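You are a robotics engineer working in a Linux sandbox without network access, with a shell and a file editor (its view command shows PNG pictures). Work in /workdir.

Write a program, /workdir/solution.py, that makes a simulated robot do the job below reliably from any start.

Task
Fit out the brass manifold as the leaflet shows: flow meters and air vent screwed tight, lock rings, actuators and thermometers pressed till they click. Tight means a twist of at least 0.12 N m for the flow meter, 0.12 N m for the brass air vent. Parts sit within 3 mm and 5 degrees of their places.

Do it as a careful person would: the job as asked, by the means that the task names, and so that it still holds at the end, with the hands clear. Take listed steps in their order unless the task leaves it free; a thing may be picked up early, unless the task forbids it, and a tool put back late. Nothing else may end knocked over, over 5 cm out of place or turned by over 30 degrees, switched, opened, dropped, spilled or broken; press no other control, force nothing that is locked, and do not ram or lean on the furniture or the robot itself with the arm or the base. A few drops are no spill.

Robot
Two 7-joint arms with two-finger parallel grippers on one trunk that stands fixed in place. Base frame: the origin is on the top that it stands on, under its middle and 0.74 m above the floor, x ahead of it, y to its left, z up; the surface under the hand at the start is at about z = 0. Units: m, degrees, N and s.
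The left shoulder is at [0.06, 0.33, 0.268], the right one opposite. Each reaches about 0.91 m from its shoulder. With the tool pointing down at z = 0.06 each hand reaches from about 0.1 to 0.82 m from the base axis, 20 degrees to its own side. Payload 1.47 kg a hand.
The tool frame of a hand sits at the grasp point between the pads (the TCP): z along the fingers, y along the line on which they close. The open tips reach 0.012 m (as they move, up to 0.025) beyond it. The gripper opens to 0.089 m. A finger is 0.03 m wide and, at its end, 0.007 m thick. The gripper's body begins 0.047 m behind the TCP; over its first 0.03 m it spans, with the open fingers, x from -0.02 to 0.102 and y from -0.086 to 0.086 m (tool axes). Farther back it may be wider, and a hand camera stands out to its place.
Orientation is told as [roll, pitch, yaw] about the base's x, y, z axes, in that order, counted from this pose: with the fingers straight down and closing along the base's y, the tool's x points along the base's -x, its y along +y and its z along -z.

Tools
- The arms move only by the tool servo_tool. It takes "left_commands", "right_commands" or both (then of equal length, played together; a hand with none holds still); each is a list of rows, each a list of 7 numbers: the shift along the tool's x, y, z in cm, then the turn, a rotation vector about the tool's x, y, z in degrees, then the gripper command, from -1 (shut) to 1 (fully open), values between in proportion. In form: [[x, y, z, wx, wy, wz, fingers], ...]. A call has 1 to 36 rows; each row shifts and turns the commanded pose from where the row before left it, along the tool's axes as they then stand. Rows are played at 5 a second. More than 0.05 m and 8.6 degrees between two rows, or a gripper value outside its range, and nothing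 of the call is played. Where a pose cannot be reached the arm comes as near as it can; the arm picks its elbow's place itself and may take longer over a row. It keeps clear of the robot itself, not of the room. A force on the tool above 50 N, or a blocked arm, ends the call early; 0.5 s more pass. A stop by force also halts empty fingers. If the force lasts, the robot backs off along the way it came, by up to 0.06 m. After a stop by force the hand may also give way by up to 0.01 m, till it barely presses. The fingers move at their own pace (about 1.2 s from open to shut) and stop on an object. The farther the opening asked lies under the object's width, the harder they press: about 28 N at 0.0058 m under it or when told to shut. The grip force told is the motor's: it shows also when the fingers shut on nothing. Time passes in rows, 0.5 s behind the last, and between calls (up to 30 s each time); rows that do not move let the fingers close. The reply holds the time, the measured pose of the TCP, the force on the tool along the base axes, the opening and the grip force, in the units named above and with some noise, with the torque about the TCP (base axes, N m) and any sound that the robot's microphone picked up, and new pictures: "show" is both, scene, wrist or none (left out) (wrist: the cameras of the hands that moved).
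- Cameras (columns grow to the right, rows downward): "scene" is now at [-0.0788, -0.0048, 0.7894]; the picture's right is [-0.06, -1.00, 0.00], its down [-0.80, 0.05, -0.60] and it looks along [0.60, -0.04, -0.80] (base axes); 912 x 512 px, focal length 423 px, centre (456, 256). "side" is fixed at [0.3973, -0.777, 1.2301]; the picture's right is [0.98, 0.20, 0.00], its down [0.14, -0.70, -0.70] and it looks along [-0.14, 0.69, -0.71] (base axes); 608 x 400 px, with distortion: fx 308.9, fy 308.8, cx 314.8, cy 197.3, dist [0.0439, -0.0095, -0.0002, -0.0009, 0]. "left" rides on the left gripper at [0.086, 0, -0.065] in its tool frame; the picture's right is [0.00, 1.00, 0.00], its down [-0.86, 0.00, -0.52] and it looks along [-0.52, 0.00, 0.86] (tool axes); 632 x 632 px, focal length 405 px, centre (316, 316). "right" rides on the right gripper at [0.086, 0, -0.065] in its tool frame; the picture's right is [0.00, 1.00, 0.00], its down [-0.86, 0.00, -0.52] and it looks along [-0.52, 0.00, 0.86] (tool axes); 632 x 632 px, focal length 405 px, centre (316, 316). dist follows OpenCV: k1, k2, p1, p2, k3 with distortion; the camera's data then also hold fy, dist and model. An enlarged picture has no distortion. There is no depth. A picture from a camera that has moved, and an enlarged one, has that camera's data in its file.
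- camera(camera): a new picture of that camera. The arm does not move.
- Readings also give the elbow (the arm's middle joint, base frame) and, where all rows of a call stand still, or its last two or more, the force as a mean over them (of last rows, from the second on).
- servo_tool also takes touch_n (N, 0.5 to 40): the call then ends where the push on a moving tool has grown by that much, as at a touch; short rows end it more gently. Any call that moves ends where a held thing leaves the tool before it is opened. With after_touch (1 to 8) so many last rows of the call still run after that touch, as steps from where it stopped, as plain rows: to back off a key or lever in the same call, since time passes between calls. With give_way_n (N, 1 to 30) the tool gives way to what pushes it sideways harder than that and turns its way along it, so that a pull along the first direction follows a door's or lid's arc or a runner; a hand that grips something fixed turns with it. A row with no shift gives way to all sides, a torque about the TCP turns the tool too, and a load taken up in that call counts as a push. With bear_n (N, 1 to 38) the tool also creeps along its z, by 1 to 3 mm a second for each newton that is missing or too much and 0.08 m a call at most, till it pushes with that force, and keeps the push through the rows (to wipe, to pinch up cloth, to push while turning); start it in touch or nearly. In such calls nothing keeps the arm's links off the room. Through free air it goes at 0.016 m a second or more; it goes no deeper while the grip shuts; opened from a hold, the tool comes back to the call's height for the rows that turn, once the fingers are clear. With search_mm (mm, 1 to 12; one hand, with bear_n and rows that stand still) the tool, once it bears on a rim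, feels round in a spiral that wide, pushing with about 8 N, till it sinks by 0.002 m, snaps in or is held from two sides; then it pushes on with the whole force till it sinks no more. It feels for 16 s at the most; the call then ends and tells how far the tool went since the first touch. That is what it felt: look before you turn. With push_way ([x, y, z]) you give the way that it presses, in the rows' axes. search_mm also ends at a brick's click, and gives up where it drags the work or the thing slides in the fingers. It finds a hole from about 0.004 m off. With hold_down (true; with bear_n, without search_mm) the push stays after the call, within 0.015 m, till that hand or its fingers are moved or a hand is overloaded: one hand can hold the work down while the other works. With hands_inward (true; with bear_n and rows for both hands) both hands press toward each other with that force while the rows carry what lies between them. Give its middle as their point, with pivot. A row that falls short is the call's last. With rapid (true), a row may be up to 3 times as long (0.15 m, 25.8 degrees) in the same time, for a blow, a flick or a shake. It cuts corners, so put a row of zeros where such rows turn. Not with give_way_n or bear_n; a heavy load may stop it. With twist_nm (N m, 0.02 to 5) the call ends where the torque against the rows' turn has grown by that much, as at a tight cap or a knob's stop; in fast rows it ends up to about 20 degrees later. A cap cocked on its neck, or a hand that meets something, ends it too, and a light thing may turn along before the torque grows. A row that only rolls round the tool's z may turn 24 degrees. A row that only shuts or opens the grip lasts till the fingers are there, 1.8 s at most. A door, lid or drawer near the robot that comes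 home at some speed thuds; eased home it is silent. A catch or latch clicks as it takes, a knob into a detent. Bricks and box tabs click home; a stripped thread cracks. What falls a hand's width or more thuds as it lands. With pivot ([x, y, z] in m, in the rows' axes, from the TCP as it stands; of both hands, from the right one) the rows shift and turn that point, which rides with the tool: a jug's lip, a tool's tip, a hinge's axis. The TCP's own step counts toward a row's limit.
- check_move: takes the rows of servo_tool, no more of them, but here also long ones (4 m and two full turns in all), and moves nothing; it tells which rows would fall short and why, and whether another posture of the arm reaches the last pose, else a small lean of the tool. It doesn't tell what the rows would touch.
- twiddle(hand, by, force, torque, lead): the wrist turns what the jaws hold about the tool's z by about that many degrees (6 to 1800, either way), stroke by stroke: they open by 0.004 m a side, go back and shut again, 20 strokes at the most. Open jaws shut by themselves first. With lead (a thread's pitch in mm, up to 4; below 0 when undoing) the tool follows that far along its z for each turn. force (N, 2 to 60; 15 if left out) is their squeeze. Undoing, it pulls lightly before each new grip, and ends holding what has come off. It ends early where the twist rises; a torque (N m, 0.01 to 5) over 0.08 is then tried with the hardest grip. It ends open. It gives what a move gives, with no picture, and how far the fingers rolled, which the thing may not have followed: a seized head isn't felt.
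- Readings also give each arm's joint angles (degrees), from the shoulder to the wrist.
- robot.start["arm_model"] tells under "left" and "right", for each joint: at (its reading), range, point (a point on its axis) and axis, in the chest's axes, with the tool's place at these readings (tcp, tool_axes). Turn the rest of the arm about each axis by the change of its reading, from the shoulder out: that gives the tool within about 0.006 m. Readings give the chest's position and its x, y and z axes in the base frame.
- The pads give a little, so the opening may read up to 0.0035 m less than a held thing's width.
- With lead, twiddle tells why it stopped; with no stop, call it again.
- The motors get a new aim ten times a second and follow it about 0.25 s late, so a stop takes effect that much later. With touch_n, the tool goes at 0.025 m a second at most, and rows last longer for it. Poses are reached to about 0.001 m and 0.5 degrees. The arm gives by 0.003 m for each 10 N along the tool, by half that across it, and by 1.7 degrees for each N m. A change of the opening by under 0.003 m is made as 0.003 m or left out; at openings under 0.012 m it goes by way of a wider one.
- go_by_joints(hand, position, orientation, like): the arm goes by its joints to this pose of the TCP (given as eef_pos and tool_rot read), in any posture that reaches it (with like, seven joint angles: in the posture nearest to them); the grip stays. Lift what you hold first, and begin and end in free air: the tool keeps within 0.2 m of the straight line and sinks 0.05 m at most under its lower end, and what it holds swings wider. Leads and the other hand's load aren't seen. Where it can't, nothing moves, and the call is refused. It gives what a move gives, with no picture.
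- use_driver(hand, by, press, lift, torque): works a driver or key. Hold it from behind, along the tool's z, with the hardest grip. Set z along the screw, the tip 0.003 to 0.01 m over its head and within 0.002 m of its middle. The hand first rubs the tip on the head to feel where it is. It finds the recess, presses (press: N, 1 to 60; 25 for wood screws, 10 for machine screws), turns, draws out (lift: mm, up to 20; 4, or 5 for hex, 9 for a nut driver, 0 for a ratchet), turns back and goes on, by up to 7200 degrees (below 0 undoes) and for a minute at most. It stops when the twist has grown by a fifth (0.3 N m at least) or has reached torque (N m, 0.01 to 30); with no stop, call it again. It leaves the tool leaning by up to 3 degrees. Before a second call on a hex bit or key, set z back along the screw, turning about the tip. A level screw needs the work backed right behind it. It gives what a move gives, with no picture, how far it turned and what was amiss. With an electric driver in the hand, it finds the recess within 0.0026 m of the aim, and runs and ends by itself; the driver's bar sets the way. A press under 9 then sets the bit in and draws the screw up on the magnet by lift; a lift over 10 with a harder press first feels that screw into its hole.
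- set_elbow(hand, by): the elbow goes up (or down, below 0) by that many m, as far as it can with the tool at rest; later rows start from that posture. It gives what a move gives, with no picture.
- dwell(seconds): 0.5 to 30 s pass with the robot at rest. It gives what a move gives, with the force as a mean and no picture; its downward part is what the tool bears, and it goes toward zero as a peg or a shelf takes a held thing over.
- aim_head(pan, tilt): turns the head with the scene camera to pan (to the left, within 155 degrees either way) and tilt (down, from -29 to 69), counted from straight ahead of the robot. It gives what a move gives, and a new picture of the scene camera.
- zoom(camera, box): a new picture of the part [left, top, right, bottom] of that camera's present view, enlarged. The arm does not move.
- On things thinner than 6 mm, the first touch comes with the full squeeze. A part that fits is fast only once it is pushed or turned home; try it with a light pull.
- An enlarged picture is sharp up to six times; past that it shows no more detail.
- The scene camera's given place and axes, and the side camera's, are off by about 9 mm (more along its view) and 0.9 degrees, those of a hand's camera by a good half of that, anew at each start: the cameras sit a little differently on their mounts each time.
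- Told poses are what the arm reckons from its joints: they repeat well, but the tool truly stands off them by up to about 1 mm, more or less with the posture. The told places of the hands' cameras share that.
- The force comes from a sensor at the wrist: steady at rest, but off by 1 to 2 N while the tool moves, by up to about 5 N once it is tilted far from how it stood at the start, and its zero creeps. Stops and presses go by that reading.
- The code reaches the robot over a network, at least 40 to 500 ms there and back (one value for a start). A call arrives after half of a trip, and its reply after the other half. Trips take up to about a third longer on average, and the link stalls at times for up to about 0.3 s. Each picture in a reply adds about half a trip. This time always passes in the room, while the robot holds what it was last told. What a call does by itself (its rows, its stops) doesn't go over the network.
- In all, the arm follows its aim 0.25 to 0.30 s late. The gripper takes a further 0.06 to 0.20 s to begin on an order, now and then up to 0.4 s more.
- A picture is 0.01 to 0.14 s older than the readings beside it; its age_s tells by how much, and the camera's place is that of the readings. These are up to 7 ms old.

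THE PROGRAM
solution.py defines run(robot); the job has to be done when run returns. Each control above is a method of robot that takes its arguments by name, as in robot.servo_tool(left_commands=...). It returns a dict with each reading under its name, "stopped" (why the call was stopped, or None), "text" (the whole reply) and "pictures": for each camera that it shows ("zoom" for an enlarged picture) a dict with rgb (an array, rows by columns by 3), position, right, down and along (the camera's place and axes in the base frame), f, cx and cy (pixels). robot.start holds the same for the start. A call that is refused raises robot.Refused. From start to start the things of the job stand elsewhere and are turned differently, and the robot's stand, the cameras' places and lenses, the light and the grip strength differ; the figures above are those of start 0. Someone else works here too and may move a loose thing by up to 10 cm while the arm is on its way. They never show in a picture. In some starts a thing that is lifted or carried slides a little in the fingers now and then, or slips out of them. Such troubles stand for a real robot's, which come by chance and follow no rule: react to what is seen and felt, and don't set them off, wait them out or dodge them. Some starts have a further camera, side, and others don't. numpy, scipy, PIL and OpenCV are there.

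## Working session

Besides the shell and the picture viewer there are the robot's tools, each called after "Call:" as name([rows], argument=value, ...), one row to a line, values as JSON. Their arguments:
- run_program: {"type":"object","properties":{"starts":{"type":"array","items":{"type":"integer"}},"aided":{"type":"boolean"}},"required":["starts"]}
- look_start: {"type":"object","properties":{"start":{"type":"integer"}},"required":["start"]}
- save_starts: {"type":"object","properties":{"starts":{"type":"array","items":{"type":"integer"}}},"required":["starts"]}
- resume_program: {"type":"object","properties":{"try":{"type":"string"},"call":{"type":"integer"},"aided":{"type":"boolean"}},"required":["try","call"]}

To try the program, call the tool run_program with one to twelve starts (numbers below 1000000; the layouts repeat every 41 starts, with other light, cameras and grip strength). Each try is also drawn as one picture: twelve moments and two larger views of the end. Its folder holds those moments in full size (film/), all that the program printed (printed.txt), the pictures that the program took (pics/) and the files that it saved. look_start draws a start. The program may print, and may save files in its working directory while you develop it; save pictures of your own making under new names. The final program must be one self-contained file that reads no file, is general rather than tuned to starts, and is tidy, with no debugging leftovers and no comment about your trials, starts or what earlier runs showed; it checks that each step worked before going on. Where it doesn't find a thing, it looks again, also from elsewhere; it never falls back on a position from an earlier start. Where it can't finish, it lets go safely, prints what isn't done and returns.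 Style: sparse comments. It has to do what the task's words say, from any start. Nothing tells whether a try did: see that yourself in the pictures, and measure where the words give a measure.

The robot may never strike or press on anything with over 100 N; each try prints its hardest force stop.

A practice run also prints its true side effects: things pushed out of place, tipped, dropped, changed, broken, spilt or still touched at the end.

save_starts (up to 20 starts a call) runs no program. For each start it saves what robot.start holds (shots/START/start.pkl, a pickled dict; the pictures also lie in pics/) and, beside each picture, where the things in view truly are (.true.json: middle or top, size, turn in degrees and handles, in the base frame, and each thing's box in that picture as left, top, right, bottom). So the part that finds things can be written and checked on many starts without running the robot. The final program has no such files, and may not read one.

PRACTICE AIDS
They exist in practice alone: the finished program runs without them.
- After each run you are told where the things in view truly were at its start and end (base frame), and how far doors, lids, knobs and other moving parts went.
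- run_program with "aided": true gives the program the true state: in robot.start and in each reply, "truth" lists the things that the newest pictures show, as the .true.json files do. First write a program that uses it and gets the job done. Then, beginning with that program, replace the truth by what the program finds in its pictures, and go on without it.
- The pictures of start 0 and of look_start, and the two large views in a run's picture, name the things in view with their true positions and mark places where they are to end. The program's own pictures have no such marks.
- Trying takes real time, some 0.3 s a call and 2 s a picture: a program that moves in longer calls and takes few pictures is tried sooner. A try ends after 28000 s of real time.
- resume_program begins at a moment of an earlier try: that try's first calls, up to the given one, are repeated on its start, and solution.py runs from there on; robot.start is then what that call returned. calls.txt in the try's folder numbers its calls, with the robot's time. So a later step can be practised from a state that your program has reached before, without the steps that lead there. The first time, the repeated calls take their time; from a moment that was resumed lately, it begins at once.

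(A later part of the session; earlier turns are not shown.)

Call:
run_program(starts=[0,5,6,7,8,13], aided=true)

```text
start 0: the program ran to its end; ended at 197 s after 113 calls; force stops 0; side effects: none; picture: runs/009_start0/film.png
truly, at the start (base frame, m): red lock ring middle [0.55, -0.305, 0.019], turned 90.0 degrees; flow meter middle [0.56, -0.23, 0.05], turned 90.0 degrees; flow meter middle [0.5, -0.23, 0.05], turned 90.0 degrees; white actuator middle [0.395, 0.225, 0.039], turned 90.0 degrees; red lock ring middle [0.485, -0.305, 0.019], turned 90.0 degrees; red lock ring middle [0.42, -0.305, 0.019], turned 90.0 degrees; brass air vent middle [0.38, -0.23, 0.047], turned 90.0 degrees; flow meter middle [0.44, -0.23, 0.05], turned 90.0 degrees; white actuator middle [0.555, 0.225, 0.039], turned 90.0 degrees; red thermometer middle [0.54, 0.315, 0.036], turned 90.0 degrees; white actuator middle [0.475, 0.225, 0.039], turned 90.0 degrees; blue thermometer middle [0.46, 0.315, 0.036], turned 90.0 degrees; brass manifold middle [0.47, -0.004, 0.061], turned 90.0 degrees; manifold leaflet middle [0.177, 0.005, 0.133], turned 84.0 degrees; manifold kit board middle [0.47, 0.0, 0.019], turned 90.0 degrees
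truly, at the end (base frame, m): red lock ring middle [0.55, -0.305, 0.019], turned 81.0 degrees; flow meter middle [0.561, -0.231, 0.05], turned 89.0 degrees; flow meter middle [0.501, -0.232, 0.05], turned 90.0 degrees; white actuator middle [0.395, 0.226, 0.039], turned 90.0 degrees; red lock ring middle [0.485, -0.306, 0.019], turned 90.0 degrees; red lock ring middle [0.42, -0.305, 0.019], turned 90.0 degrees; brass air vent middle [0.38, -0.229, 0.047], turned 92.0 degrees; flow meter middle [0.44, -0.23, 0.05], turned 99.0 degrees; white actuator middle [0.555, 0.225, 0.039], turned 90.0 degrees; red thermometer middle [0.54, 0.316, 0.036], turned 95.0 degrees; white actuator middle [0.474, 0.224, 0.039], turned 90.0 degrees; blue thermometer middle [0.46, 0.315, 0.036], turned 87.0 degrees; brass manifold middle [0.47, -0.004, 0.061], turned 90.0 degrees; manifold kit board middle [0.47, 0.0, 0.019], turned 90.0 degrees; manifold leaflet middle [0.177, 0.005, 0.133], turned 84.0 degrees
25.0 flow meter [ 0. -1. -4.] 0 w0.0258 | [ 1. -1. -4.] 0 w0.0258 | [ 0. -1. -4.] 0 w0.0258 | [-0. -1. -4.] 0 w0.0258 | [-0. -2. -4.] 0 w0.0258
41.4 flow meter [ 1. -1. -4.] 0 w0.0258 | [ 1. -1. -4.] 0 w0.0258 | [ 2. -2. -5.] 0 w0.0258 | [ 1. -1. -5.] 0 w0.0258 | [ 1. -1. -4.] 0 w0.0258
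56.9 flow meter [-1. -1. -4.] 0 w0.0258 | [-1. -1. -5.] 0 w0.0255 | [-0. -1. -4.] 0 w0.0255 | [-1. -0. -5.] 0 w0.0255 | [-0. -1. -5.] 0 w0.0255
71.5 red lock ring [ -0.  -1. -20.] 0 w0.027 | [  0.  -1. -20.] 1 w0.027 | [  1.  -1. -20.] 0 w0.027 | [  0.  -1. -19.] 0 w0.027 | [  0.  -1. -19.] 0 w0.027
87.3 red lock ring [  0.  -1. -20.] 0 w0.027 | [  1.  -1. -20.] 0 w0.027 | [  1.  -1. -20.] 0 w0.027 | [  0.  -1. -20.] 0 w0.027 | [  1.  -1. -20.] 0 w0.027
101.9 red lock ring [  0.  -0. -20.] 0 w0.027 | [  1.  -1. -20.] 0 w0.027 | [  1.  -0. -20.] 0 w0.027 | [ -0.  -1. -20.] 0 w0.027 | [ -0.  -1. -21.] 0 w0.027
115.8 brass air vent [  0.   0. -17.] 1 w0.0376 | [  0.   0. -17.] 0 w0.0376 | [  0.  -0. -18.] 1 w0.0372 | [  1.   0. -18.] 0 w0.0372 | [  1.  -1. -17.] 0 w0.0376
132.8 white actuator [  0.   0. -19.] 0 w0.0429 | [  1.   0. -18.] 0 w0.0429 | [  1.  -0. -19.] 0 w0.0429 | [  1.  -0. -19.] 0 w0.0429 | [  1.   1. -19.] 0 w0.0429
149.9 white actuator [ -1.   1. -19.] 0 w0.0429 | [ -1.   1. -19.] 0 w0.0429 | [ -0.   1. -19.] 0 w0.0429 | [ -1.   0. -19.] 0 w0.0429 | [ -1.   0. -19.] 0 w0.0429
164.8 white actuator [  0.   1. -19.] 0 w0.0429 | [ -0.  -0. -18.] 0 w0.0429 | [  1.  -0. -18.] 0 w0.0429 | [  1.   0. -18.] 0 w0.0429 | [  0.   0. -18.] 0 w0.0429
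179.6 red thermometer [  0.   0. -28.] 0 w0.0407 | [  1.   1. -27.] 0 w0.0407 | [  1.   0. -28.] 0 w0.0407 | [  0.   0. -27.] 0 w0.0407 | [  0.   0. -30.] 0 w0.0403
194.2 blue thermometer [ -1.   1. -28.] 0 w0.0407 | [ -1.   1. -28.] 0 w0.0407 | [ -1.  -1. -28.] 0 w0.0407 | [  0.  -0. -28.] 0 w0.0407 | [ -1.   0. -31.] 0 w0.0403
real 280.63642954826355

start 5: the program ran to its end; ended at 204 s after 112 calls; force stops 0; side effects: none; picture: runs/009_start5/film.png
truly, at the start (base frame, m): red lock ring middle [0.55, -0.305, 0.019], turned 90.0 degrees; flow meter middle [0.56, -0.23, 0.05], turned 90.0 degrees; flow meter middle [0.5, -0.23, 0.05], turned 90.0 degrees; white actuator middle [0.395, 0.225, 0.039], turned 90.0 degrees; red lock ring middle [0.485, -0.305, 0.019], turned 90.0 degrees; red lock ring middle [0.42, -0.305, 0.019], turned 90.0 degrees; brass air vent middle [0.38, -0.23, 0.047], turned 90.0 degrees; flow meter middle [0.44, -0.23, 0.05], turned 90.0 degrees; white actuator middle [0.555, 0.225, 0.039], turned 90.0 degrees; red thermometer middle [0.54, 0.315, 0.036], turned 90.0 degrees; white actuator middle [0.475, 0.225, 0.039], turned 90.0 degrees; blue thermometer middle [0.46, 0.315, 0.036], turned 90.0 degrees; brass manifold middle [0.47, -0.004, 0.061], turned 90.0 degrees; manifold leaflet middle [0.211, 0.084, 0.133], turned 90.0 degrees; manifold kit board middle [0.47, 0.0, 0.019], turned 90.0 degrees
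truly, at the end (base frame, m): red lock ring middle [0.55, -0.305, 0.019], turned 90.0 degrees; flow meter middle [0.56, -0.23, 0.05], turned 91.0 degrees; flow meter middle [0.5, -0.23, 0.05], turned 90.0 degrees; white actuator middle [0.394, 0.224, 0.039], turned 90.0 degrees; red lock ring middle [0.486, -0.305, 0.019], turned 91.0 degrees; red lock ring middle [0.423, -0.305, 0.019], turned 90.0 degrees; brass air vent middle [0.38, -0.23, 0.047], turned 90.0 degrees; flow meter middle [0.439, -0.229, 0.05], turned 89.0 degrees; white actuator middle [0.557, 0.225, 0.039], turned 90.0 degrees; red thermometer middle [0.539, 0.315, 0.036], turned 90.0 degrees; white actuator middle [0.461, 0.215, 0.039], turned 87.0 degrees; blue thermometer middle [0.461, 0.314, 0.036], turned 90.0 degrees; brass manifold middle [0.47, -0.004, 0.061], turned 90.0 degrees; manifold kit board middle [0.47, 0.0, 0.019], turned 90.0 degrees; manifold leaflet middle [0.211, 0.084, 0.133], turned 90.0 degrees
26.7 flow meter [ 1. -1. -4.] 0 w0.0255 | [-0. -0. -5.] 0 w0.0255 | [ 0. -0. -5.] 0 w0.0255 | [ 0.  0. -4.] 0 w0.0255 | [ 0.  0. -5.] 0 w0.0255
43.0 flow meter [-0. -0. -4.] 0 w0.0255 | [-0. -1. -5.] 0 w0.0255 | [-0.  0. -5.] 0 w0.0255 | [-0. -1. -5.] 0 w0.0255 | [-0. -1. -5.] 0 w0.0255
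57.6 flow meter [ 0. -1. -5.] 0 w0.0255 | [ 1. -1. -6.] 0 w0.0255 | [-0. -0. -6.] 1 w0.0255 | [ 0. -1. -5.] 0 w0.0255 | [-1. -1. -5.] 0 w0.0255
75.4 red lock ring [ -0.   0. -21.] 0 w0.027 | [ -1.   0. -21.] 1 w0.027 | [  0.   0. -21.] 1 w0.027 | [ -1.   1. -21.] 0 w0.027 | [ -1.   0. -21.] 0 w0.027
92.1 red lock ring [  1.   0. -20.] 0 w0.027 | [  1.   0. -19.] 0 w0.027 | [  1.  -1. -20.] 1 w0.027 | [  0.   0. -20.] 0 w0.027 | [  1.  -1. -20.] 0 w0.027
108.4 red lock ring [  1.  -0. -20.] 0 w0.027 | [  1.  -0. -20.] 0 w0.027 | [  1.   0. -20.] 0 w0.027 | [  0.  -0. -19.] 0 w0.027 | [  1.  -0. -19.] 0 w0.027
124.8 brass air vent [ -1.  -0. -17.] 0 w0.0369 | [ -1.   0. -18.] 0 w0.0369 | [  0.   0. -18.] 1 w0.0369 | [ -1.   0. -17.] 1 w0.0372 | [ -1.  -1. -17.] 0 w0.0369
141.2 white actuator [ -0.  -0. -19.] 0 w0.0429 | [ -0.   0. -18.] 0 w0.0429 | [ -0.   0. -18.] 0 w0.0429 | [ -1.   0. -19.] 0 w0.0429 | [ -1.  -1. -18.] 0 w0.0429
157.3 white actuator [  1.  -0. -19.] 0 w0.0429 | [  0.  -0. -19.] 0 w0.0429 | [  1.   0. -18.] 0 w0.0429 | [  1.   0. -19.] 0 w0.0429 | [  1.  -0. -18.] 0 w0.0429
STOPPED stopped in row 3 (left hand): the held thing left the tool; the commanded pose is now the measured one
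lost left t 165.1 p [0.4747, 0.224, 0.1106] r [0.1, 0.2, -180.0] F [0.2, -0.1, 0.2] M [0.03, 0.0, -0.01] w 0.016 gf 1.5 q [-2.8, 2.3, 17.1, 135.6, -0.9, 42.0, 14.9]
    {'name': 'white actuator', 'centre': [0.461, 0.215, 0.039], 'size': [0.043, 0.043, 0.054], 'yaw': 87.0, 'tilt': 0, 'foot_top_z': [0.012, 0.066]} None
166.9 white actuator [-13.  -6. -24.] 0 w0.0623 | [-14.  -9. -72.] 0 w0.016
183.9 red thermometer [  0.  -1. -28.] 0 w0.0407 | [  0.  -1. -28.] 0 w0.0407 | [  0.   0. -28.] 0 w0.0407 | [  1.   1. -28.] 1 w0.0407 | [  0.  -1. -28.] 2 w0.0407
201.2 blue thermometer [  1.   0. -29.] 0 w0.0407 | [  1.  -0. -29.] 0 w0.0407 | [  1.  -0. -29.] 0 w0.0407 | [  1.  -0. -28.] 0 w0.0407 | [  0.   0. -29.] 3 w0.0407
real 287.3031930923462

start 6: the program ran to its end; ended at 183 s after 112 calls; force stops 0; side effects: none; picture: runs/009_start6/film.png
truly, at the start (base frame, m): red lock ring middle [0.55, -0.305, 0.019], turned 90.0 degrees; flow meter middle [0.56, -0.23, 0.05], turned 90.0 degrees; flow meter middle [0.5, -0.23, 0.05], turned 90.0 degrees; white actuator middle [0.395, 0.225, 0.039], turned 90.0 degrees; red lock ring middle [0.485, -0.305, 0.019], turned 90.0 degrees; red lock ring middle [0.42, -0.305, 0.019], turned 90.0 degrees; brass air vent middle [0.38, -0.23, 0.047], turned 90.0 degrees; flow meter middle [0.44, -0.23, 0.05], turned 90.0 degrees; white actuator middle [0.555, 0.225, 0.039], turned 90.0 degrees; red thermometer middle [0.54, 0.315, 0.036], turned 90.0 degrees; white actuator middle [0.475, 0.225, 0.039], turned 90.0 degrees; blue thermometer middle [0.46, 0.315, 0.036], turned 90.0 degrees; manifold leaflet middle [0.204, -0.068, 0.133], turned 93.0 degrees; brass manifold middle [0.47, -0.003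, 0.061], turned 90.0 degrees; manifold kit board middle [0.47, 0.0, 0.019], turned 90.0 degrees
truly, at the end (base frame, m): red lock ring middle [0.55, -0.306, 0.019], turned 90.0 degrees; flow meter middle [0.559, -0.229, 0.05], turned 90.0 degrees; flow meter middle [0.5, -0.229, 0.05], turned 90.0 degrees; white actuator middle [0.394, 0.223, 0.039], turned 91.0 degrees; red lock ring middle [0.484, -0.304, 0.019], turned 116.0 degrees; red lock ring middle [0.356, -0.308, 0.019], turned 91.0 degrees; brass air vent middle [0.381, -0.229, 0.047], turned 90.0 degrees; flow meter middle [0.441, -0.23, 0.05], turned 90.0 degrees; white actuator middle [0.555, 0.224, 0.039], turned 90.0 degrees; red thermometer middle [0.541, 0.314, 0.036], turned 90.0 degrees; white actuator middle [0.476, 0.224, 0.039], turned 90.0 degrees; blue thermometer middle [0.461, 0.314, 0.036], turned 95.0 degrees; manifold leaflet middle [0.204, -0.068, 0.133], turned 93.0 degrees; brass manifold middle [0.47, -0.003, 0.061], turned 90.0 degrees; manifold kit board middle [0.47, 0.0, 0.019], turned 90.0 degrees
25.9 flow meter [-0.  1. -5.] 0 w0.0257 | [-0.  1. -6.] 0 w0.0257 | [-0.  1. -6.] 0 w0.0257 | [ 0.  0. -6.] 0 w0.0257 | [ 1.  1. -5.] 0 w0.0257
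39.3 flow meter [-0.  0. -4.] 0 w0.0257 | [-0.  0. -5.] 0 w0.0257 | [-1.  0. -5.] 0 w0.0257 | [ 0. -0. -5.] 0 w0.0257 | [-0.  0. -5.] 0 w0.0257
52.7 flow meter [ 0.  1. -5.] 0 w0.0257 | [-0.  1. -5.] 1 w0.0257 | [-0.  1. -6.] 1 w0.0257 | [-0.  1. -6.] 1 w0.0257 | [ 0.  1. -6.] 1 w0.0257
69.0 red lock ring [ -0.   0. -20.] 0 w0.0269 | [ -0.   0. -20.] 1 w0.0269 | [ -1.  -0. -19.] 0 w0.0269 | [ -0.   1. -19.] 0 w0.0269 | [ -0.   0. -19.] 0 w0.0269
STOPPED stopped in row 5 (right hand): the held thing left the tool; the commanded pose is now the measured one
lost right t 76.8 p [0.4849, -0.3049, 0.1174] r [0.0, 0.0, 179.9] F [0.2, 0.3, -0.4] M [-0.05, 0.07, 0.0] w 0.0 gf 17.3 q [-3.7, 1.1, 7.1, 135.6, -0.1, 43.3, 3.6]
    {'name': 'red lock ring', 'centre': [0.484, -0.304, 0.019], 'size': [0.027, 0.027, 0.014], 'yaw': 116.0, 'tilt': 0, 'foot_top_z': [0.012, 0.026]} None
78.5 red lock ring [ -0.   1. -20.] 0 w0.0269 | [ -1.   1. -98.] 0 w0.0
93.2 red lock ring [ 64.   1. -20.] 0 w0.0 | [  64.    2. -160.] 0 w0.0 | [  64. -152. -159.] 0 w0.0 | [ -64.   -2. -160.] 0 w0.0 | [ 64.   1. -23.] 0 w0.0
107.2 brass air vent [  1.   1. -17.] 0 w0.0376 | [  1.   0. -18.] 0 w0.0376 | [  1.   1. -17.] 1 w0.0376 | [  0.   0. -17.] 1 w0.0376 | [  1.  -0. -17.] 0 w0.0367
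122.0 white actuator [ -1.  -1. -18.] 0 w0.0428 | [  0.  -0. -18.] 0 w0.0428 | [ -1.  -1. -18.] 0 w0.0428 | [ -0.  -1. -18.] 1 w0.0428 | [ -1.  -1. -18.] 0 w0.0428
136.2 white actuator [  0.  -2. -18.] 0 w0.0428 | [  1.  -1. -18.] 0 w0.0428 | [  1.  -2. -18.] 0 w0.0428 | [  1.  -2. -17.] 0 w0.0428 | [  1.  -1. -18.] 0 w0.0428
150.1 white actuator [ -0.  -1. -19.] 0 w0.0428 | [  0.  -2. -18.] 0 w0.0428 | [  0.  -2. -18.] 0 w0.0428 | [  0.  -1. -18.] 0 w0.0428 | [ -1.  -2. -19.] 0 w0.0428
166.5 red thermometer [  1.  -2. -27.] 0 w0.0408 | [  0.  -2. -27.] 0 w0.0408 | [  0.  -1. -27.] 0 w0.0408 | [  1.  -1. -27.] 0 w0.0408 | [  1.  -2. -27.] 0 w0.0408
180.9 blue thermometer [  0.  -1. -28.] 0 w0.0408 | [  1.  -1. -28.] 1 w0.0408 | [  0.  -1. -29.] 1 w0.0408 | [  1.  -1. -29.] 0 w0.0408 | [  1.  -1. -31.] 0 w0.0405
real 258.32934951782227

start 7: the program ran to its end; ended at 192 s after 114 calls; force stops 1, the hardest at 114 N; side effects: none; picture: runs/009_start7/film.png
truly, at the start (base frame, m): red lock ring middle [0.55, -0.305, 0.019], turned 90.0 degrees; flow meter middle [0.56, -0.23, 0.05], turned 90.0 degrees; flow meter middle [0.5, -0.23, 0.05], turned 90.0 degrees; white actuator middle [0.395, 0.225, 0.039], turned 90.0 degrees; red lock ring middle [0.485, -0.305, 0.019], turned 90.0 degrees; red lock ring middle [0.42, -0.305, 0.019], turned 90.0 degrees; brass air vent middle [0.38, -0.23, 0.047], turned 90.0 degrees; flow meter middle [0.44, -0.23, 0.05], turned 90.0 degrees; white actuator middle [0.555, 0.225, 0.039], turned 90.0 degrees; red thermometer middle [0.54, 0.315, 0.036], turned 90.0 degrees; white actuator middle [0.475, 0.225, 0.039], turned 90.0 degrees; blue thermometer middle [0.46, 0.315, 0.036], turned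 90.0 degrees; brass manifold middle [0.47, -0.003, 0.061], turned 90.0 degrees; manifold leaflet middle [0.177, -0.003, 0.133], turned 88.0 degrees; manifold kit board middle [0.47, 0.0, 0.019], turned 90.0 degrees
truly, at the end (base frame, m): red lock ring middle [0.551, -0.306, 0.019], turned 90.0 degrees; flow meter middle [0.561, -0.23, 0.05], turned 90.0 degrees; flow meter middle [0.511, -0.323, 0.024], turned 70.0 degrees; white actuator middle [0.394, 0.225, 0.039], turned 90.0 degrees; red lock ring middle [0.473, -0.326, 0.019], turned 94.0 degrees; red lock ring middle [0.419, -0.306, 0.019], turned 90.0 degrees; brass air vent middle [0.38, -0.229, 0.047], turned 90.0 degrees; flow meter middle [0.439, -0.229, 0.05], turned 90.0 degrees; white actuator middle [0.555, 0.225, 0.039], turned 90.0 degrees; red thermometer middle [0.541, 0.314, 0.036], turned 90.0 degrees; white actuator middle [0.476, 0.224, 0.039], turned 90.0 degrees; blue thermometer middle [0.46, 0.314, 0.036], turned 90.0 degrees; brass manifold middle [0.47, -0.003, 0.061], turned 90.0 degrees; manifold kit board middle [0.47, 0.0, 0.019], turned 90.0 degrees; manifold leaflet middle [0.177, -0.003, 0.133], turned 88.0 degrees
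24.6 flow meter [-0. -1. -4.] 0 w0.0256 | [ 0.  0. -4.] 0 w0.0256 | [ 0.  0. -5.] 0 w0.0256 | [-0.  0. -4.] 0 w0.0256 | [-0. -0. -5.] 0 w0.0256
38.5 flow meter [ 0. -0. -5.] 0 w0.0256 | [ 0. -0. -6.] 0 w0.0256 | [ 0.  0. -6.] 1 w0.0256 | [ 0. -0. -6.] 0 w0.0256 | [ 0. -0. -6.] 0 w0.0256
52.5 flow meter [-0.  0. -5.] 0 w0.0256 | [-0. -1. -5.] 0 w0.0256 | [ 0. -0. -6.] 0 w0.0256 | [ 0. -1. -5.] 0 w0.0256 | [-0.  0. -5.] 0 w0.0256
69.4 red lock ring [  1.  -0. -19.] 0 w0.0268 | [  1.  -1. -20.] 0 w0.0268 | [  1.   0. -20.] 1 w0.0268 | [  1.  -0. -19.] 0 w0.0268 | [  0.  -1. -20.] 0 w0.0268
MOVED red lock ring [ 0.485 -0.305  0.019] {'name': 'red lock ring', 'centre': [0.477, -0.347, 0.019], 'size': [0.027, 0.027, 0.014], 'yaw': 84.0, 'tilt': 0, 'foot_top_z': [0.012, 0.026]} 73.0
STOPPED stopped in row 1 (right hand): the force on the tool passed its limit at 114 N (the readings are from after the stop); the commanded pose is now the measured one
86.9 red lock ring [-12.   8. -31.] 0 w0.0 | [  -6.    9. -159.] 0 w0.0 | [ -57. -130. -160.] 0 w0.0 | [  -7.    8. -160.] 0 w0.0 | [ -5.  10. -30.] 0 w0.0
102.1 red lock ring [ -0.  -0. -20.] 0 w0.0268 | [ -1.  -0. -20.] 1 w0.0268 | [ -1.  -0. -20.] 0 w0.0268 | [ -1.  -1. -20.] 1 w0.0268 | [  0.  -0. -20.] 0 w0.0268
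115.3 brass air vent [  0.   0. -17.] 0 w0.0372 | [  0.  -0. -17.] 0 w0.0367 | [  0.   0. -17.] 0 w0.0367 | [  0.  -1. -17.] 0 w0.0367 | [  1.   0. -18.] 0 w0.0367
130.1 white actuator [ -0.   0. -19.] 0 w0.0428 | [ -0.   0. -19.] 0 w0.0428 | [ -0.   0. -19.] 0 w0.0428 | [ -1.  -0. -19.] 0 w0.0428 | [ -0.   0. -18.] 0 w0.0428
144.5 white actuator [  0.   0. -19.] 0 w0.0428 | [ -0.   0. -18.] 0 w0.0428 | [ -0.  -1. -19.] 0 w0.0428 | [  0.   0. -19.] 0 w0.0428 | [  0.  -1. -19.] 0 w0.0428
158.6 white actuator [  1.   0. -18.] 0 w0.0428 | [ -0.   0. -18.] 0 w0.0428 | [  0.  -0. -18.] 0 w0.0428 | [  0.  -1. -18.] 0 w0.0428 | [ -0.   0. -18.] 0 w0.0428
173.5 red thermometer [  1.  -0. -28.] 0 w0.0408 | [  1.  -1. -28.] 1 w0.0408 | [  1.   0. -28.] 0 w0.0408 | [  1.  -0. -28.] 0 w0.0408 | [  1.  -0. -28.] 1 w0.0408
189.7 blue thermometer [  0.  -0. -28.] 0 w0.0408 | [  0.  -0. -29.] 0 w0.0408 | [ -0.   0. -28.] 0 w0.0408 | [ -0.   1. -28.] 0 w0.0408 | [ -0.  -1. -28.] 0 w0.0408
real 283.7851138114929

start 8: the program ran to its end; ended at 167 s after 113 calls; force stops 0; side effects: none; picture: runs/009_start8/film.png
truly, at the start (base frame, m): red lock ring middle [0.6, -0.305, 0.019], turned 90.0 degrees; flow meter middle [0.61, -0.23, 0.05], turned 90.0 degrees; flow meter middle [0.55, -0.23, 0.05], turned 90.0 degrees; white actuator middle [0.445, 0.225, 0.039], turned 90.0 degrees; red lock ring middle [0.535, -0.305, 0.019], turned 90.0 degrees; red lock ring middle [0.47, -0.305, 0.019], turned 90.0 degrees; brass air vent middle [0.43, -0.23, 0.047], turned 90.0 degrees; flow meter middle [0.49, -0.23, 0.05], turned 90.0 degrees; white actuator middle [0.605, 0.225, 0.039], turned 90.0 degrees; red thermometer middle [0.59, 0.315, 0.036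], turned 90.0 degrees; white actuator middle [0.525, 0.225, 0.039], turned 90.0 degrees; blue thermometer middle [0.51, 0.315, 0.036], turned 90.0 degrees; brass manifold middle [0.52, -0.004, 0.061], turned 90.0 degrees; manifold leaflet middle [0.21, 0.043, 0.133], turned 103.0 degrees; manifold kit board middle [0.52, 0.0, 0.019], turned 90.0 degrees
truly, at the end (base frame, m): red lock ring middle [0.601, -0.305, 0.019], turned 90.0 degrees; flow meter middle [0.61, -0.229, 0.05], turned 90.0 degrees; flow meter middle [0.551, -0.23, 0.05], turned 90.0 degrees; white actuator middle [0.445, 0.224, 0.039], turned 90.0 degrees; red lock ring middle [0.536, -0.304, 0.019], turned 90.0 degrees; red lock ring middle [0.47, -0.305, 0.019], turned 90.0 degrees; brass air vent middle [0.43, -0.231, 0.047], turned 89.0 degrees; flow meter middle [0.491, -0.229, 0.05], turned 90.0 degrees; white actuator middle [0.606, 0.225, 0.039], turned 90.0 degrees; red thermometer middle [0.591, 0.314, 0.036], turned 90.0 degrees; white actuator middle [0.524, 0.225, 0.039], turned 90.0 degrees; blue thermometer middle [0.511, 0.314, 0.036], turned 90.0 degrees; brass manifold middle [0.52, -0.004, 0.061], turned 90.0 degrees; manifold kit board middle [0.52, 0.0, 0.019], turned 90.0 degrees; manifold leaflet middle [0.218, 0.045, 0.133], turned 101.0 degrees
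20.4 flow meter [-1.  0. -6.] 0 w0.0257 | [-1.  0. -6.] 0 w0.0257 | [-1. -0. -5.] 0 w0.0257 | [-1.  0. -6.] 0 w0.0257 | [-1.  0. -6.] 0 w0.0257
32.8 flow meter [ 0. -0. -5.] 0 w0.0257 | [ 1. -0. -5.] 1 w0.0257 | [ 0. -0. -6.] 1 w0.0257 | [ 0. -0. -5.] 1 w0.0257 | [ 0. -1. -5.] 0 w0.0257
45.2 flow meter [ 1.  0. -5.] 0 w0.0257 | [ 0.  0. -5.] 1 w0.0257 | [ 0. -0. -4.] 0 w0.0257 | [ 1.  0. -5.] 1 w0.0257 | [ 1.  0. -5.] 0 w0.0257
58.4 red lock ring [  0.   1. -20.] 0 w0.0269 | [  0.   0. -20.] 0 w0.0269 | [  0.  -1. -20.] 1 w0.0269 | [  1.  -0. -20.] 0 w0.0269 | [  0.   0. -20.] 0 w0.0269
71.4 red lock ring [ -0.   1. -19.] 0 w0.0269 | [ -0.   0. -20.] 0 w0.0269 | [  1.  -1. -20.] 1 w0.0269 | [  0.   0. -20.] 1 w0.0269 | [  0.  -0. -19.] 0 w0.0269
84.5 red lock ring [ -0.   0. -20.] 0 w0.0269 | [  0.   0. -19.] 0 w0.0269 | [  0.   0. -20.] 0 w0.0269 | [ -0.   0. -19.] 0 w0.0269 | [  0.  -0. -20.] 0 w0.0269
97.9 brass air vent [  0.  -1. -17.] 1 w0.0374 | [  1.  -1. -18.] 1 w0.0374 | [  1.  -0. -17.] 1 w0.0374 | [  0.   1. -18.] 1 w0.0374 | [  0.   0. -18.] 1 w0.0374
111.9 white actuator [ -0.  -0. -18.] 0 w0.0429 | [  0.   0. -18.] 0 w0.0429 | [  0.   1. -18.] 0 w0.0429 | [  0.   1. -18.] 1 w0.0429 | [ -0.  -0. -18.] 0 w0.0429
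124.9 white actuator [  0.  -1. -19.] 0 w0.0429 | [  1.   0. -18.] 0 w0.0429 | [  0.  -0. -19.] 0 w0.0429 | [  0.   0. -19.] 0 w0.0429 | [  0.   0. -19.] 0 w0.0429
137.8 white actuator [ -1.   0. -18.] 0 w0.0429 | [ -1.  -0. -19.] 0 w0.0429 | [ -1.   0. -19.] 0 w0.0429 | [ -1.  -0. -18.] 0 w0.0429 | [ -1.   0. -18.] 0 w0.0429
151.0 red thermometer [  0.   0. -28.] 0 w0.041 | [ -0.   0. -28.] 0 w0.041 | [  0.   0. -28.] 0 w0.041 | [  1.   0. -28.] 0 w0.041 | [ -0.  -0. -28.] 0 w0.041
164.9 blue thermometer [  1.  -0. -28.] 0 w0.041 | [  0.   0. -28.] 0 w0.041 | [  0.  -1. -27.] 1 w0.041 | [  1.   0. -27.] 0 w0.041 | [  0.  -1. -28.] 0 w0.041
real 228.7412612438202

start 13: the program ran to its end; ended at 198 s after 113 calls; force stops 0; side effects: none; picture: runs/009_start13/film.png
truly, at the start (base frame, m): red lock ring middle [0.55, -0.305, 0.019], turned 90.0 degrees; flow meter middle [0.56, -0.23, 0.05], turned 90.0 degrees; flow meter middle [0.5, -0.23, 0.05], turned 90.0 degrees; white actuator middle [0.395, 0.225, 0.039], turned 90.0 degrees; red lock ring middle [0.485, -0.305, 0.019], turned 90.0 degrees; red lock ring middle [0.42, -0.305, 0.019], turned 90.0 degrees; brass air vent middle [0.38, -0.23, 0.047], turned 90.0 degrees; flow meter middle [0.44, -0.23, 0.05], turned 90.0 degrees; white actuator middle [0.555, 0.225, 0.039], turned 90.0 degrees; red thermometer middle [0.54, 0.315, 0.036], turned 90.0 degrees; white actuator middle [0.475, 0.225, 0.039], turned 90.0 degrees; blue thermometer middle [0.46, 0.315, 0.036], turned 90.0 degrees; brass manifold middle [0.47, -0.004, 0.061], turned 90.0 degrees; manifold leaflet middle [0.217, -0.056, 0.133], turned 90.0 degrees; manifold kit board middle [0.47, 0.0, 0.019],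 turned 90.0 degrees
truly, at the end (base frame, m): red lock ring middle [0.55, -0.305, 0.019], turned 90.0 degrees; flow meter middle [0.56, -0.23, 0.05], turned 89.0 degrees; flow meter middle [0.5, -0.229, 0.05], turned 90.0 degrees; white actuator middle [0.395, 0.224, 0.039], turned 90.0 degrees; red lock ring middle [0.485, -0.304, 0.019], turned 90.0 degrees; red lock ring middle [0.419, -0.305, 0.019], turned 90.0 degrees; brass air vent middle [0.38, -0.23, 0.047], turned 90.0 degrees; flow meter middle [0.44, -0.229, 0.05], turned 90.0 degrees; white actuator middle [0.555, 0.225, 0.039], turned 90.0 degrees; red thermometer middle [0.54, 0.315, 0.036], turned 90.0 degrees; white actuator middle [0.477, 0.226, 0.039], turned 90.0 degrees; blue thermometer middle [0.46, 0.315, 0.036], turned 90.0 degrees; manifold leaflet middle [0.217, -0.056, 0.133], turned 90.0 degrees; brass manifold middle [0.47, -0.004, 0.061], turned 90.0 degrees; manifold kit board middle [0.47, 0.0, 0.019], turned 90.0 degrees
24.2 flow meter [ 0. -0. -4.] 0 w0.0255 | [-0.  0. -5.] 0 w0.0255 | [ 0.  0. -5.] 0 w0.0255 | [-0. -0. -5.] 0 w0.0255 | [ 0.  1. -5.] 0 w0.0255
40.2 flow meter [-0.  0. -5.] 0 w0.0255 | [ 0. -0. -6.] 1 w0.0255 | [ 1.  0. -6.] 0 w0.0255 | [-0.  0. -5.] 1 w0.0255 | [ 0.  0. -6.] 0 w0.0255
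54.7 flow meter [-0. -1. -5.] 0 w0.0255 | [-0.  0. -5.] 0 w0.0255 | [ 0. -0. -5.] 1 w0.0255 | [-1.  0. -5.] 0 w0.0255 | [-1.  0. -6.] 0 w0.0255
71.8 red lock ring [ -0.  -0. -19.] 0 w0.0266 | [  0.   0. -19.] 0 w0.0266 | [  0.  -0. -19.] 0 w0.0266 | [ -1.   0. -19.] 0 w0.0266 | [  0.   0. -19.] 0 w0.0266
86.9 red lock ring [ -0.   0. -20.] 0 w0.0266 | [  0.   0. -20.] 0 w0.0266 | [ -0.  -1. -20.] 0 w0.0266 | [ -0.   0. -20.] 0 w0.0266 | [  0.   0. -20.] 0 w0.0266
102.3 red lock ring [ -0.  -0. -20.] 0 w0.0266 | [ -0.   0. -20.] 0 w0.0266 | [ -0.  -0. -19.] 0 w0.0266 | [ -1.   0. -19.] 0 w0.0266 | [ -0.   0. -20.] 0 w0.0266
116.8 brass air vent [ -1.   0. -18.] 0 w0.0374 | [ -1.   0. -19.] 1 w0.0374 | [ -1.  -0. -19.] 1 w0.0377 | [ -1.   0. -19.] 0 w0.0377 | [ -1.   0. -19.] 0 w0.0377
132.7 white actuator [  0.  -0. -19.] 0 w0.0429 | [ -1.   0. -19.] 0 w0.0429 | [  0.   0. -19.] 0 w0.0429 | [  1.   0. -18.] 0 w0.0429 | [  0.  -0. -19.] 0 w0.0429
148.3 white actuator [  0.   1. -18.] 0 w0.0429 | [  0.   0. -18.] 0 w0.0429 | [  1.   0. -18.] 0 w0.0429 | [ -0.   1. -19.] 0 w0.0429 | [  0.   0. -18.] 0 w0.0429
163.4 white actuator [ -0.  -0. -18.] 0 w0.0429 | [ -0.   1. -19.] 0 w0.0429 | [  0.   1. -19.] 0 w0.0429 | [ -1.   0. -19.] 0 w0.0429 | [ -0.   0. -18.] 0 w0.0429
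179.3 red thermometer [  0.   0. -28.] 0 w0.0407 | [  0.   1. -28.] 0 w0.0407 | [  0.  -0. -28.] 0 w0.0407 | [  1.   1. -28.] 0 w0.0407 | [  0.   1. -28.] 0 w0.0407
195.1 blue thermometer [  0.   0. -28.] 0 w0.0407 | [  1.  -0. -29.] 0 w0.0407 | [  0.   0. -28.] 0 w0.0407 | [ -0.   0. -29.] 0 w0.0407 | [  0.   0. -29.] 0 w0.0407
real 274.56793546676636
```

```bash
cd /workdir; ls runs
```

```text
004_start32
005_start2
006_start0
007_start0
008_start3
009_start0
009_start13
009_start5
009_start6
009_start7
009_start8
```

```bash
cd /workdir; ls; ls dev runs v | head -100; cat dev/base.py dev/kin.py
```

```text
dev
pics
runs
shots
solution.py
start0
v
dev:
ba1.py
base.py
e1.py
e2.py
e3.py
e4.py
fit.py
kin.py
sheet.py
t2.py
t3.py
tri.py

runs:
004_start32
005_start2
006_start0
007_start0
008_start3
009_start0
009_start13
009_start5
009_start6
009_start7
009_start8

v:
a.png
b.png
c.png
import json, pickle, time
import numpy as np, cv2
from scipy.spatial.transform import Rotation as Rot
np.set_printoptions(precision=4, suppress=True, linewidth=200)
R0 = np.diag([-1., 1., -1.])
def R_rpy(rpy): return Rot.from_euler('xyz', rpy, degrees=True).as_matrix() @ R0
def rpy_R(R): return Rot.from_matrix(R @ R0).as_euler('xyz', degrees=True)
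def Ryaw(y, pitch=0., roll=0.): return R_rpy([roll, pitch, y])
class Bot:
    def __init__(s, robot):
        s.r = robot; s.last = robot.start
        s.g = {h: 1.0 if robot.start[h+'_grip_width']>0.085 else -1.0 for h in ('left','right')}
        s.n=0; s.log=[]
    def call(s, name, **k):
        r = getattr(s.r, name)(**k)
        if 'left_eef_pos' in r or 'right_eef_pos' in r: s.last = {**s.last, **r}
        return r
    def pose(s, h): return np.array(s.last[h+'_eef_pos'], float), R_rpy(s.last[h+'_tool_rot'])
    def rows(s, h, pts, step=0.045, ang=8.0):
        p, R = s.pose(h); out=[]
        for (q, Q) in pts:
            q=np.array(q,float)
            if Q is None: Q=R
            w = Rot.from_matrix(R.T @ Q).as_rotvec()
            n = max(1, int(np.ceil(max(np.linalg.norm(q-p)/step, np.degrees(np.linalg.norm(w))/ang))))
            d=(q-p)/n; dR=Rot.from_rotvec(w/n).as_matrix()
            for i in range(n):
                out.append([*(100*R.T@d), *np.degrees(w/n), s.g[h]]); R=R@dR
            p=q
        return [[float(x) for x in r] for r in out]
    def play(s,h,rows,**k):
        k.setdefault('show','none')
        for i in range(0,len(rows),36):
            r=s.call('servo_tool', **{h+'_commands':rows[i:i+36]}, **k)
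            if r['stopped']: print('STOPPED',r['stopped']); break
        return r
    def move(s,h,q,Q=None,step=0.045,ang=8.0,**k):
        return s.play(h,s.rows(h,[(q,Q)],step,ang),**k)
    def grip(s,h,g,n=1,**k):
        s.g[h]=g
        return s.play(h,[[0,0,0,0,0,0,g]]*n,**k)
    def st(s,h,tag=''):
        l=s.last
        print(tag,h,'t',l['t'],'p',l[h+'_eef_pos'],'r',l[h+'_tool_rot'],'F',l[h+'_wrist_force'],'M',l[h+'_moment'],'w',l[h+'_grip_width'],'gf',l[h+'_gripper_force'],'q',l[h+'_joint angles'])
    def pic(s,h,box=None):
        r = s.call('camera',camera=h) if box is None else s.call('zoom',camera=h,box=box)
        p=r['pictures'][h if box is None else 'zoom']
        return p
class Kin:
    def __init__(s, start, h):
        m = start['arm_model'][h]
        C = np.array(start['chest axes'], float).T; c = np.array(start['chest position'], float)
        s.at = np.radians(m['at']); s.lim = np.radians(m['range'])
        s.pt = np.array(m['point']) @ C.T + c
        s.ax = np.array(m['axis']) @ C.T; s.ax /= np.linalg.norm(s.ax, axis=1)[:, None]
        s.tcp = C @ np.array(m['tcp']) + c
        u,_,vt=np.linalg.svd(C @ np.array(m['tool_axes']).T); s.R = u@vt
    def fk(s, q):
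        R = np.eye(3); t = np.zeros(3); P = np.zeros((7, 3)); A = np.zeros((7, 3))
        Q = Rot.from_rotvec(s.ax * (q - s.at)[:, None]).as_matrix()
        for i in range(7):
            P[i] = R @ s.pt[i] + t; A[i] = R @ s.ax[i]
            t = t + R @ (s.pt[i] - Q[i] @ s.pt[i]); R = R @ Q[i]
        return R @ s.tcp + t, R @ s.R, P, A
    def ik(s, p, R, q, rest=None, n=60):
        q = np.array(q, float)
        for _ in range(n):
            p0, R0_, P, A = s.fk(q)
            e = np.r_[p - p0, 0.2 * Rot.from_matrix(R @ R0_.T).as_rotvec()]
            J = np.vstack([np.cross(A, p0 - P).T, 0.2 * A.T])
            Ji = J.T @ np.linalg.inv(J @ J.T + 1e-4 * np.eye(6))
            d = Ji @ e
            if rest is not None:
                z = np.zeros(7); z[2] = rest - q[2]
                d += (np.eye(7) - Ji @ J) @ z * 0.5
            if np.abs(d).max() < 1e-4: break
            q = np.clip(q + d * min(1, 0.3 / np.abs(d).max()), s.lim[:, 0], s.lim[:, 1])
        return q, np.linalg.norm(e)
```

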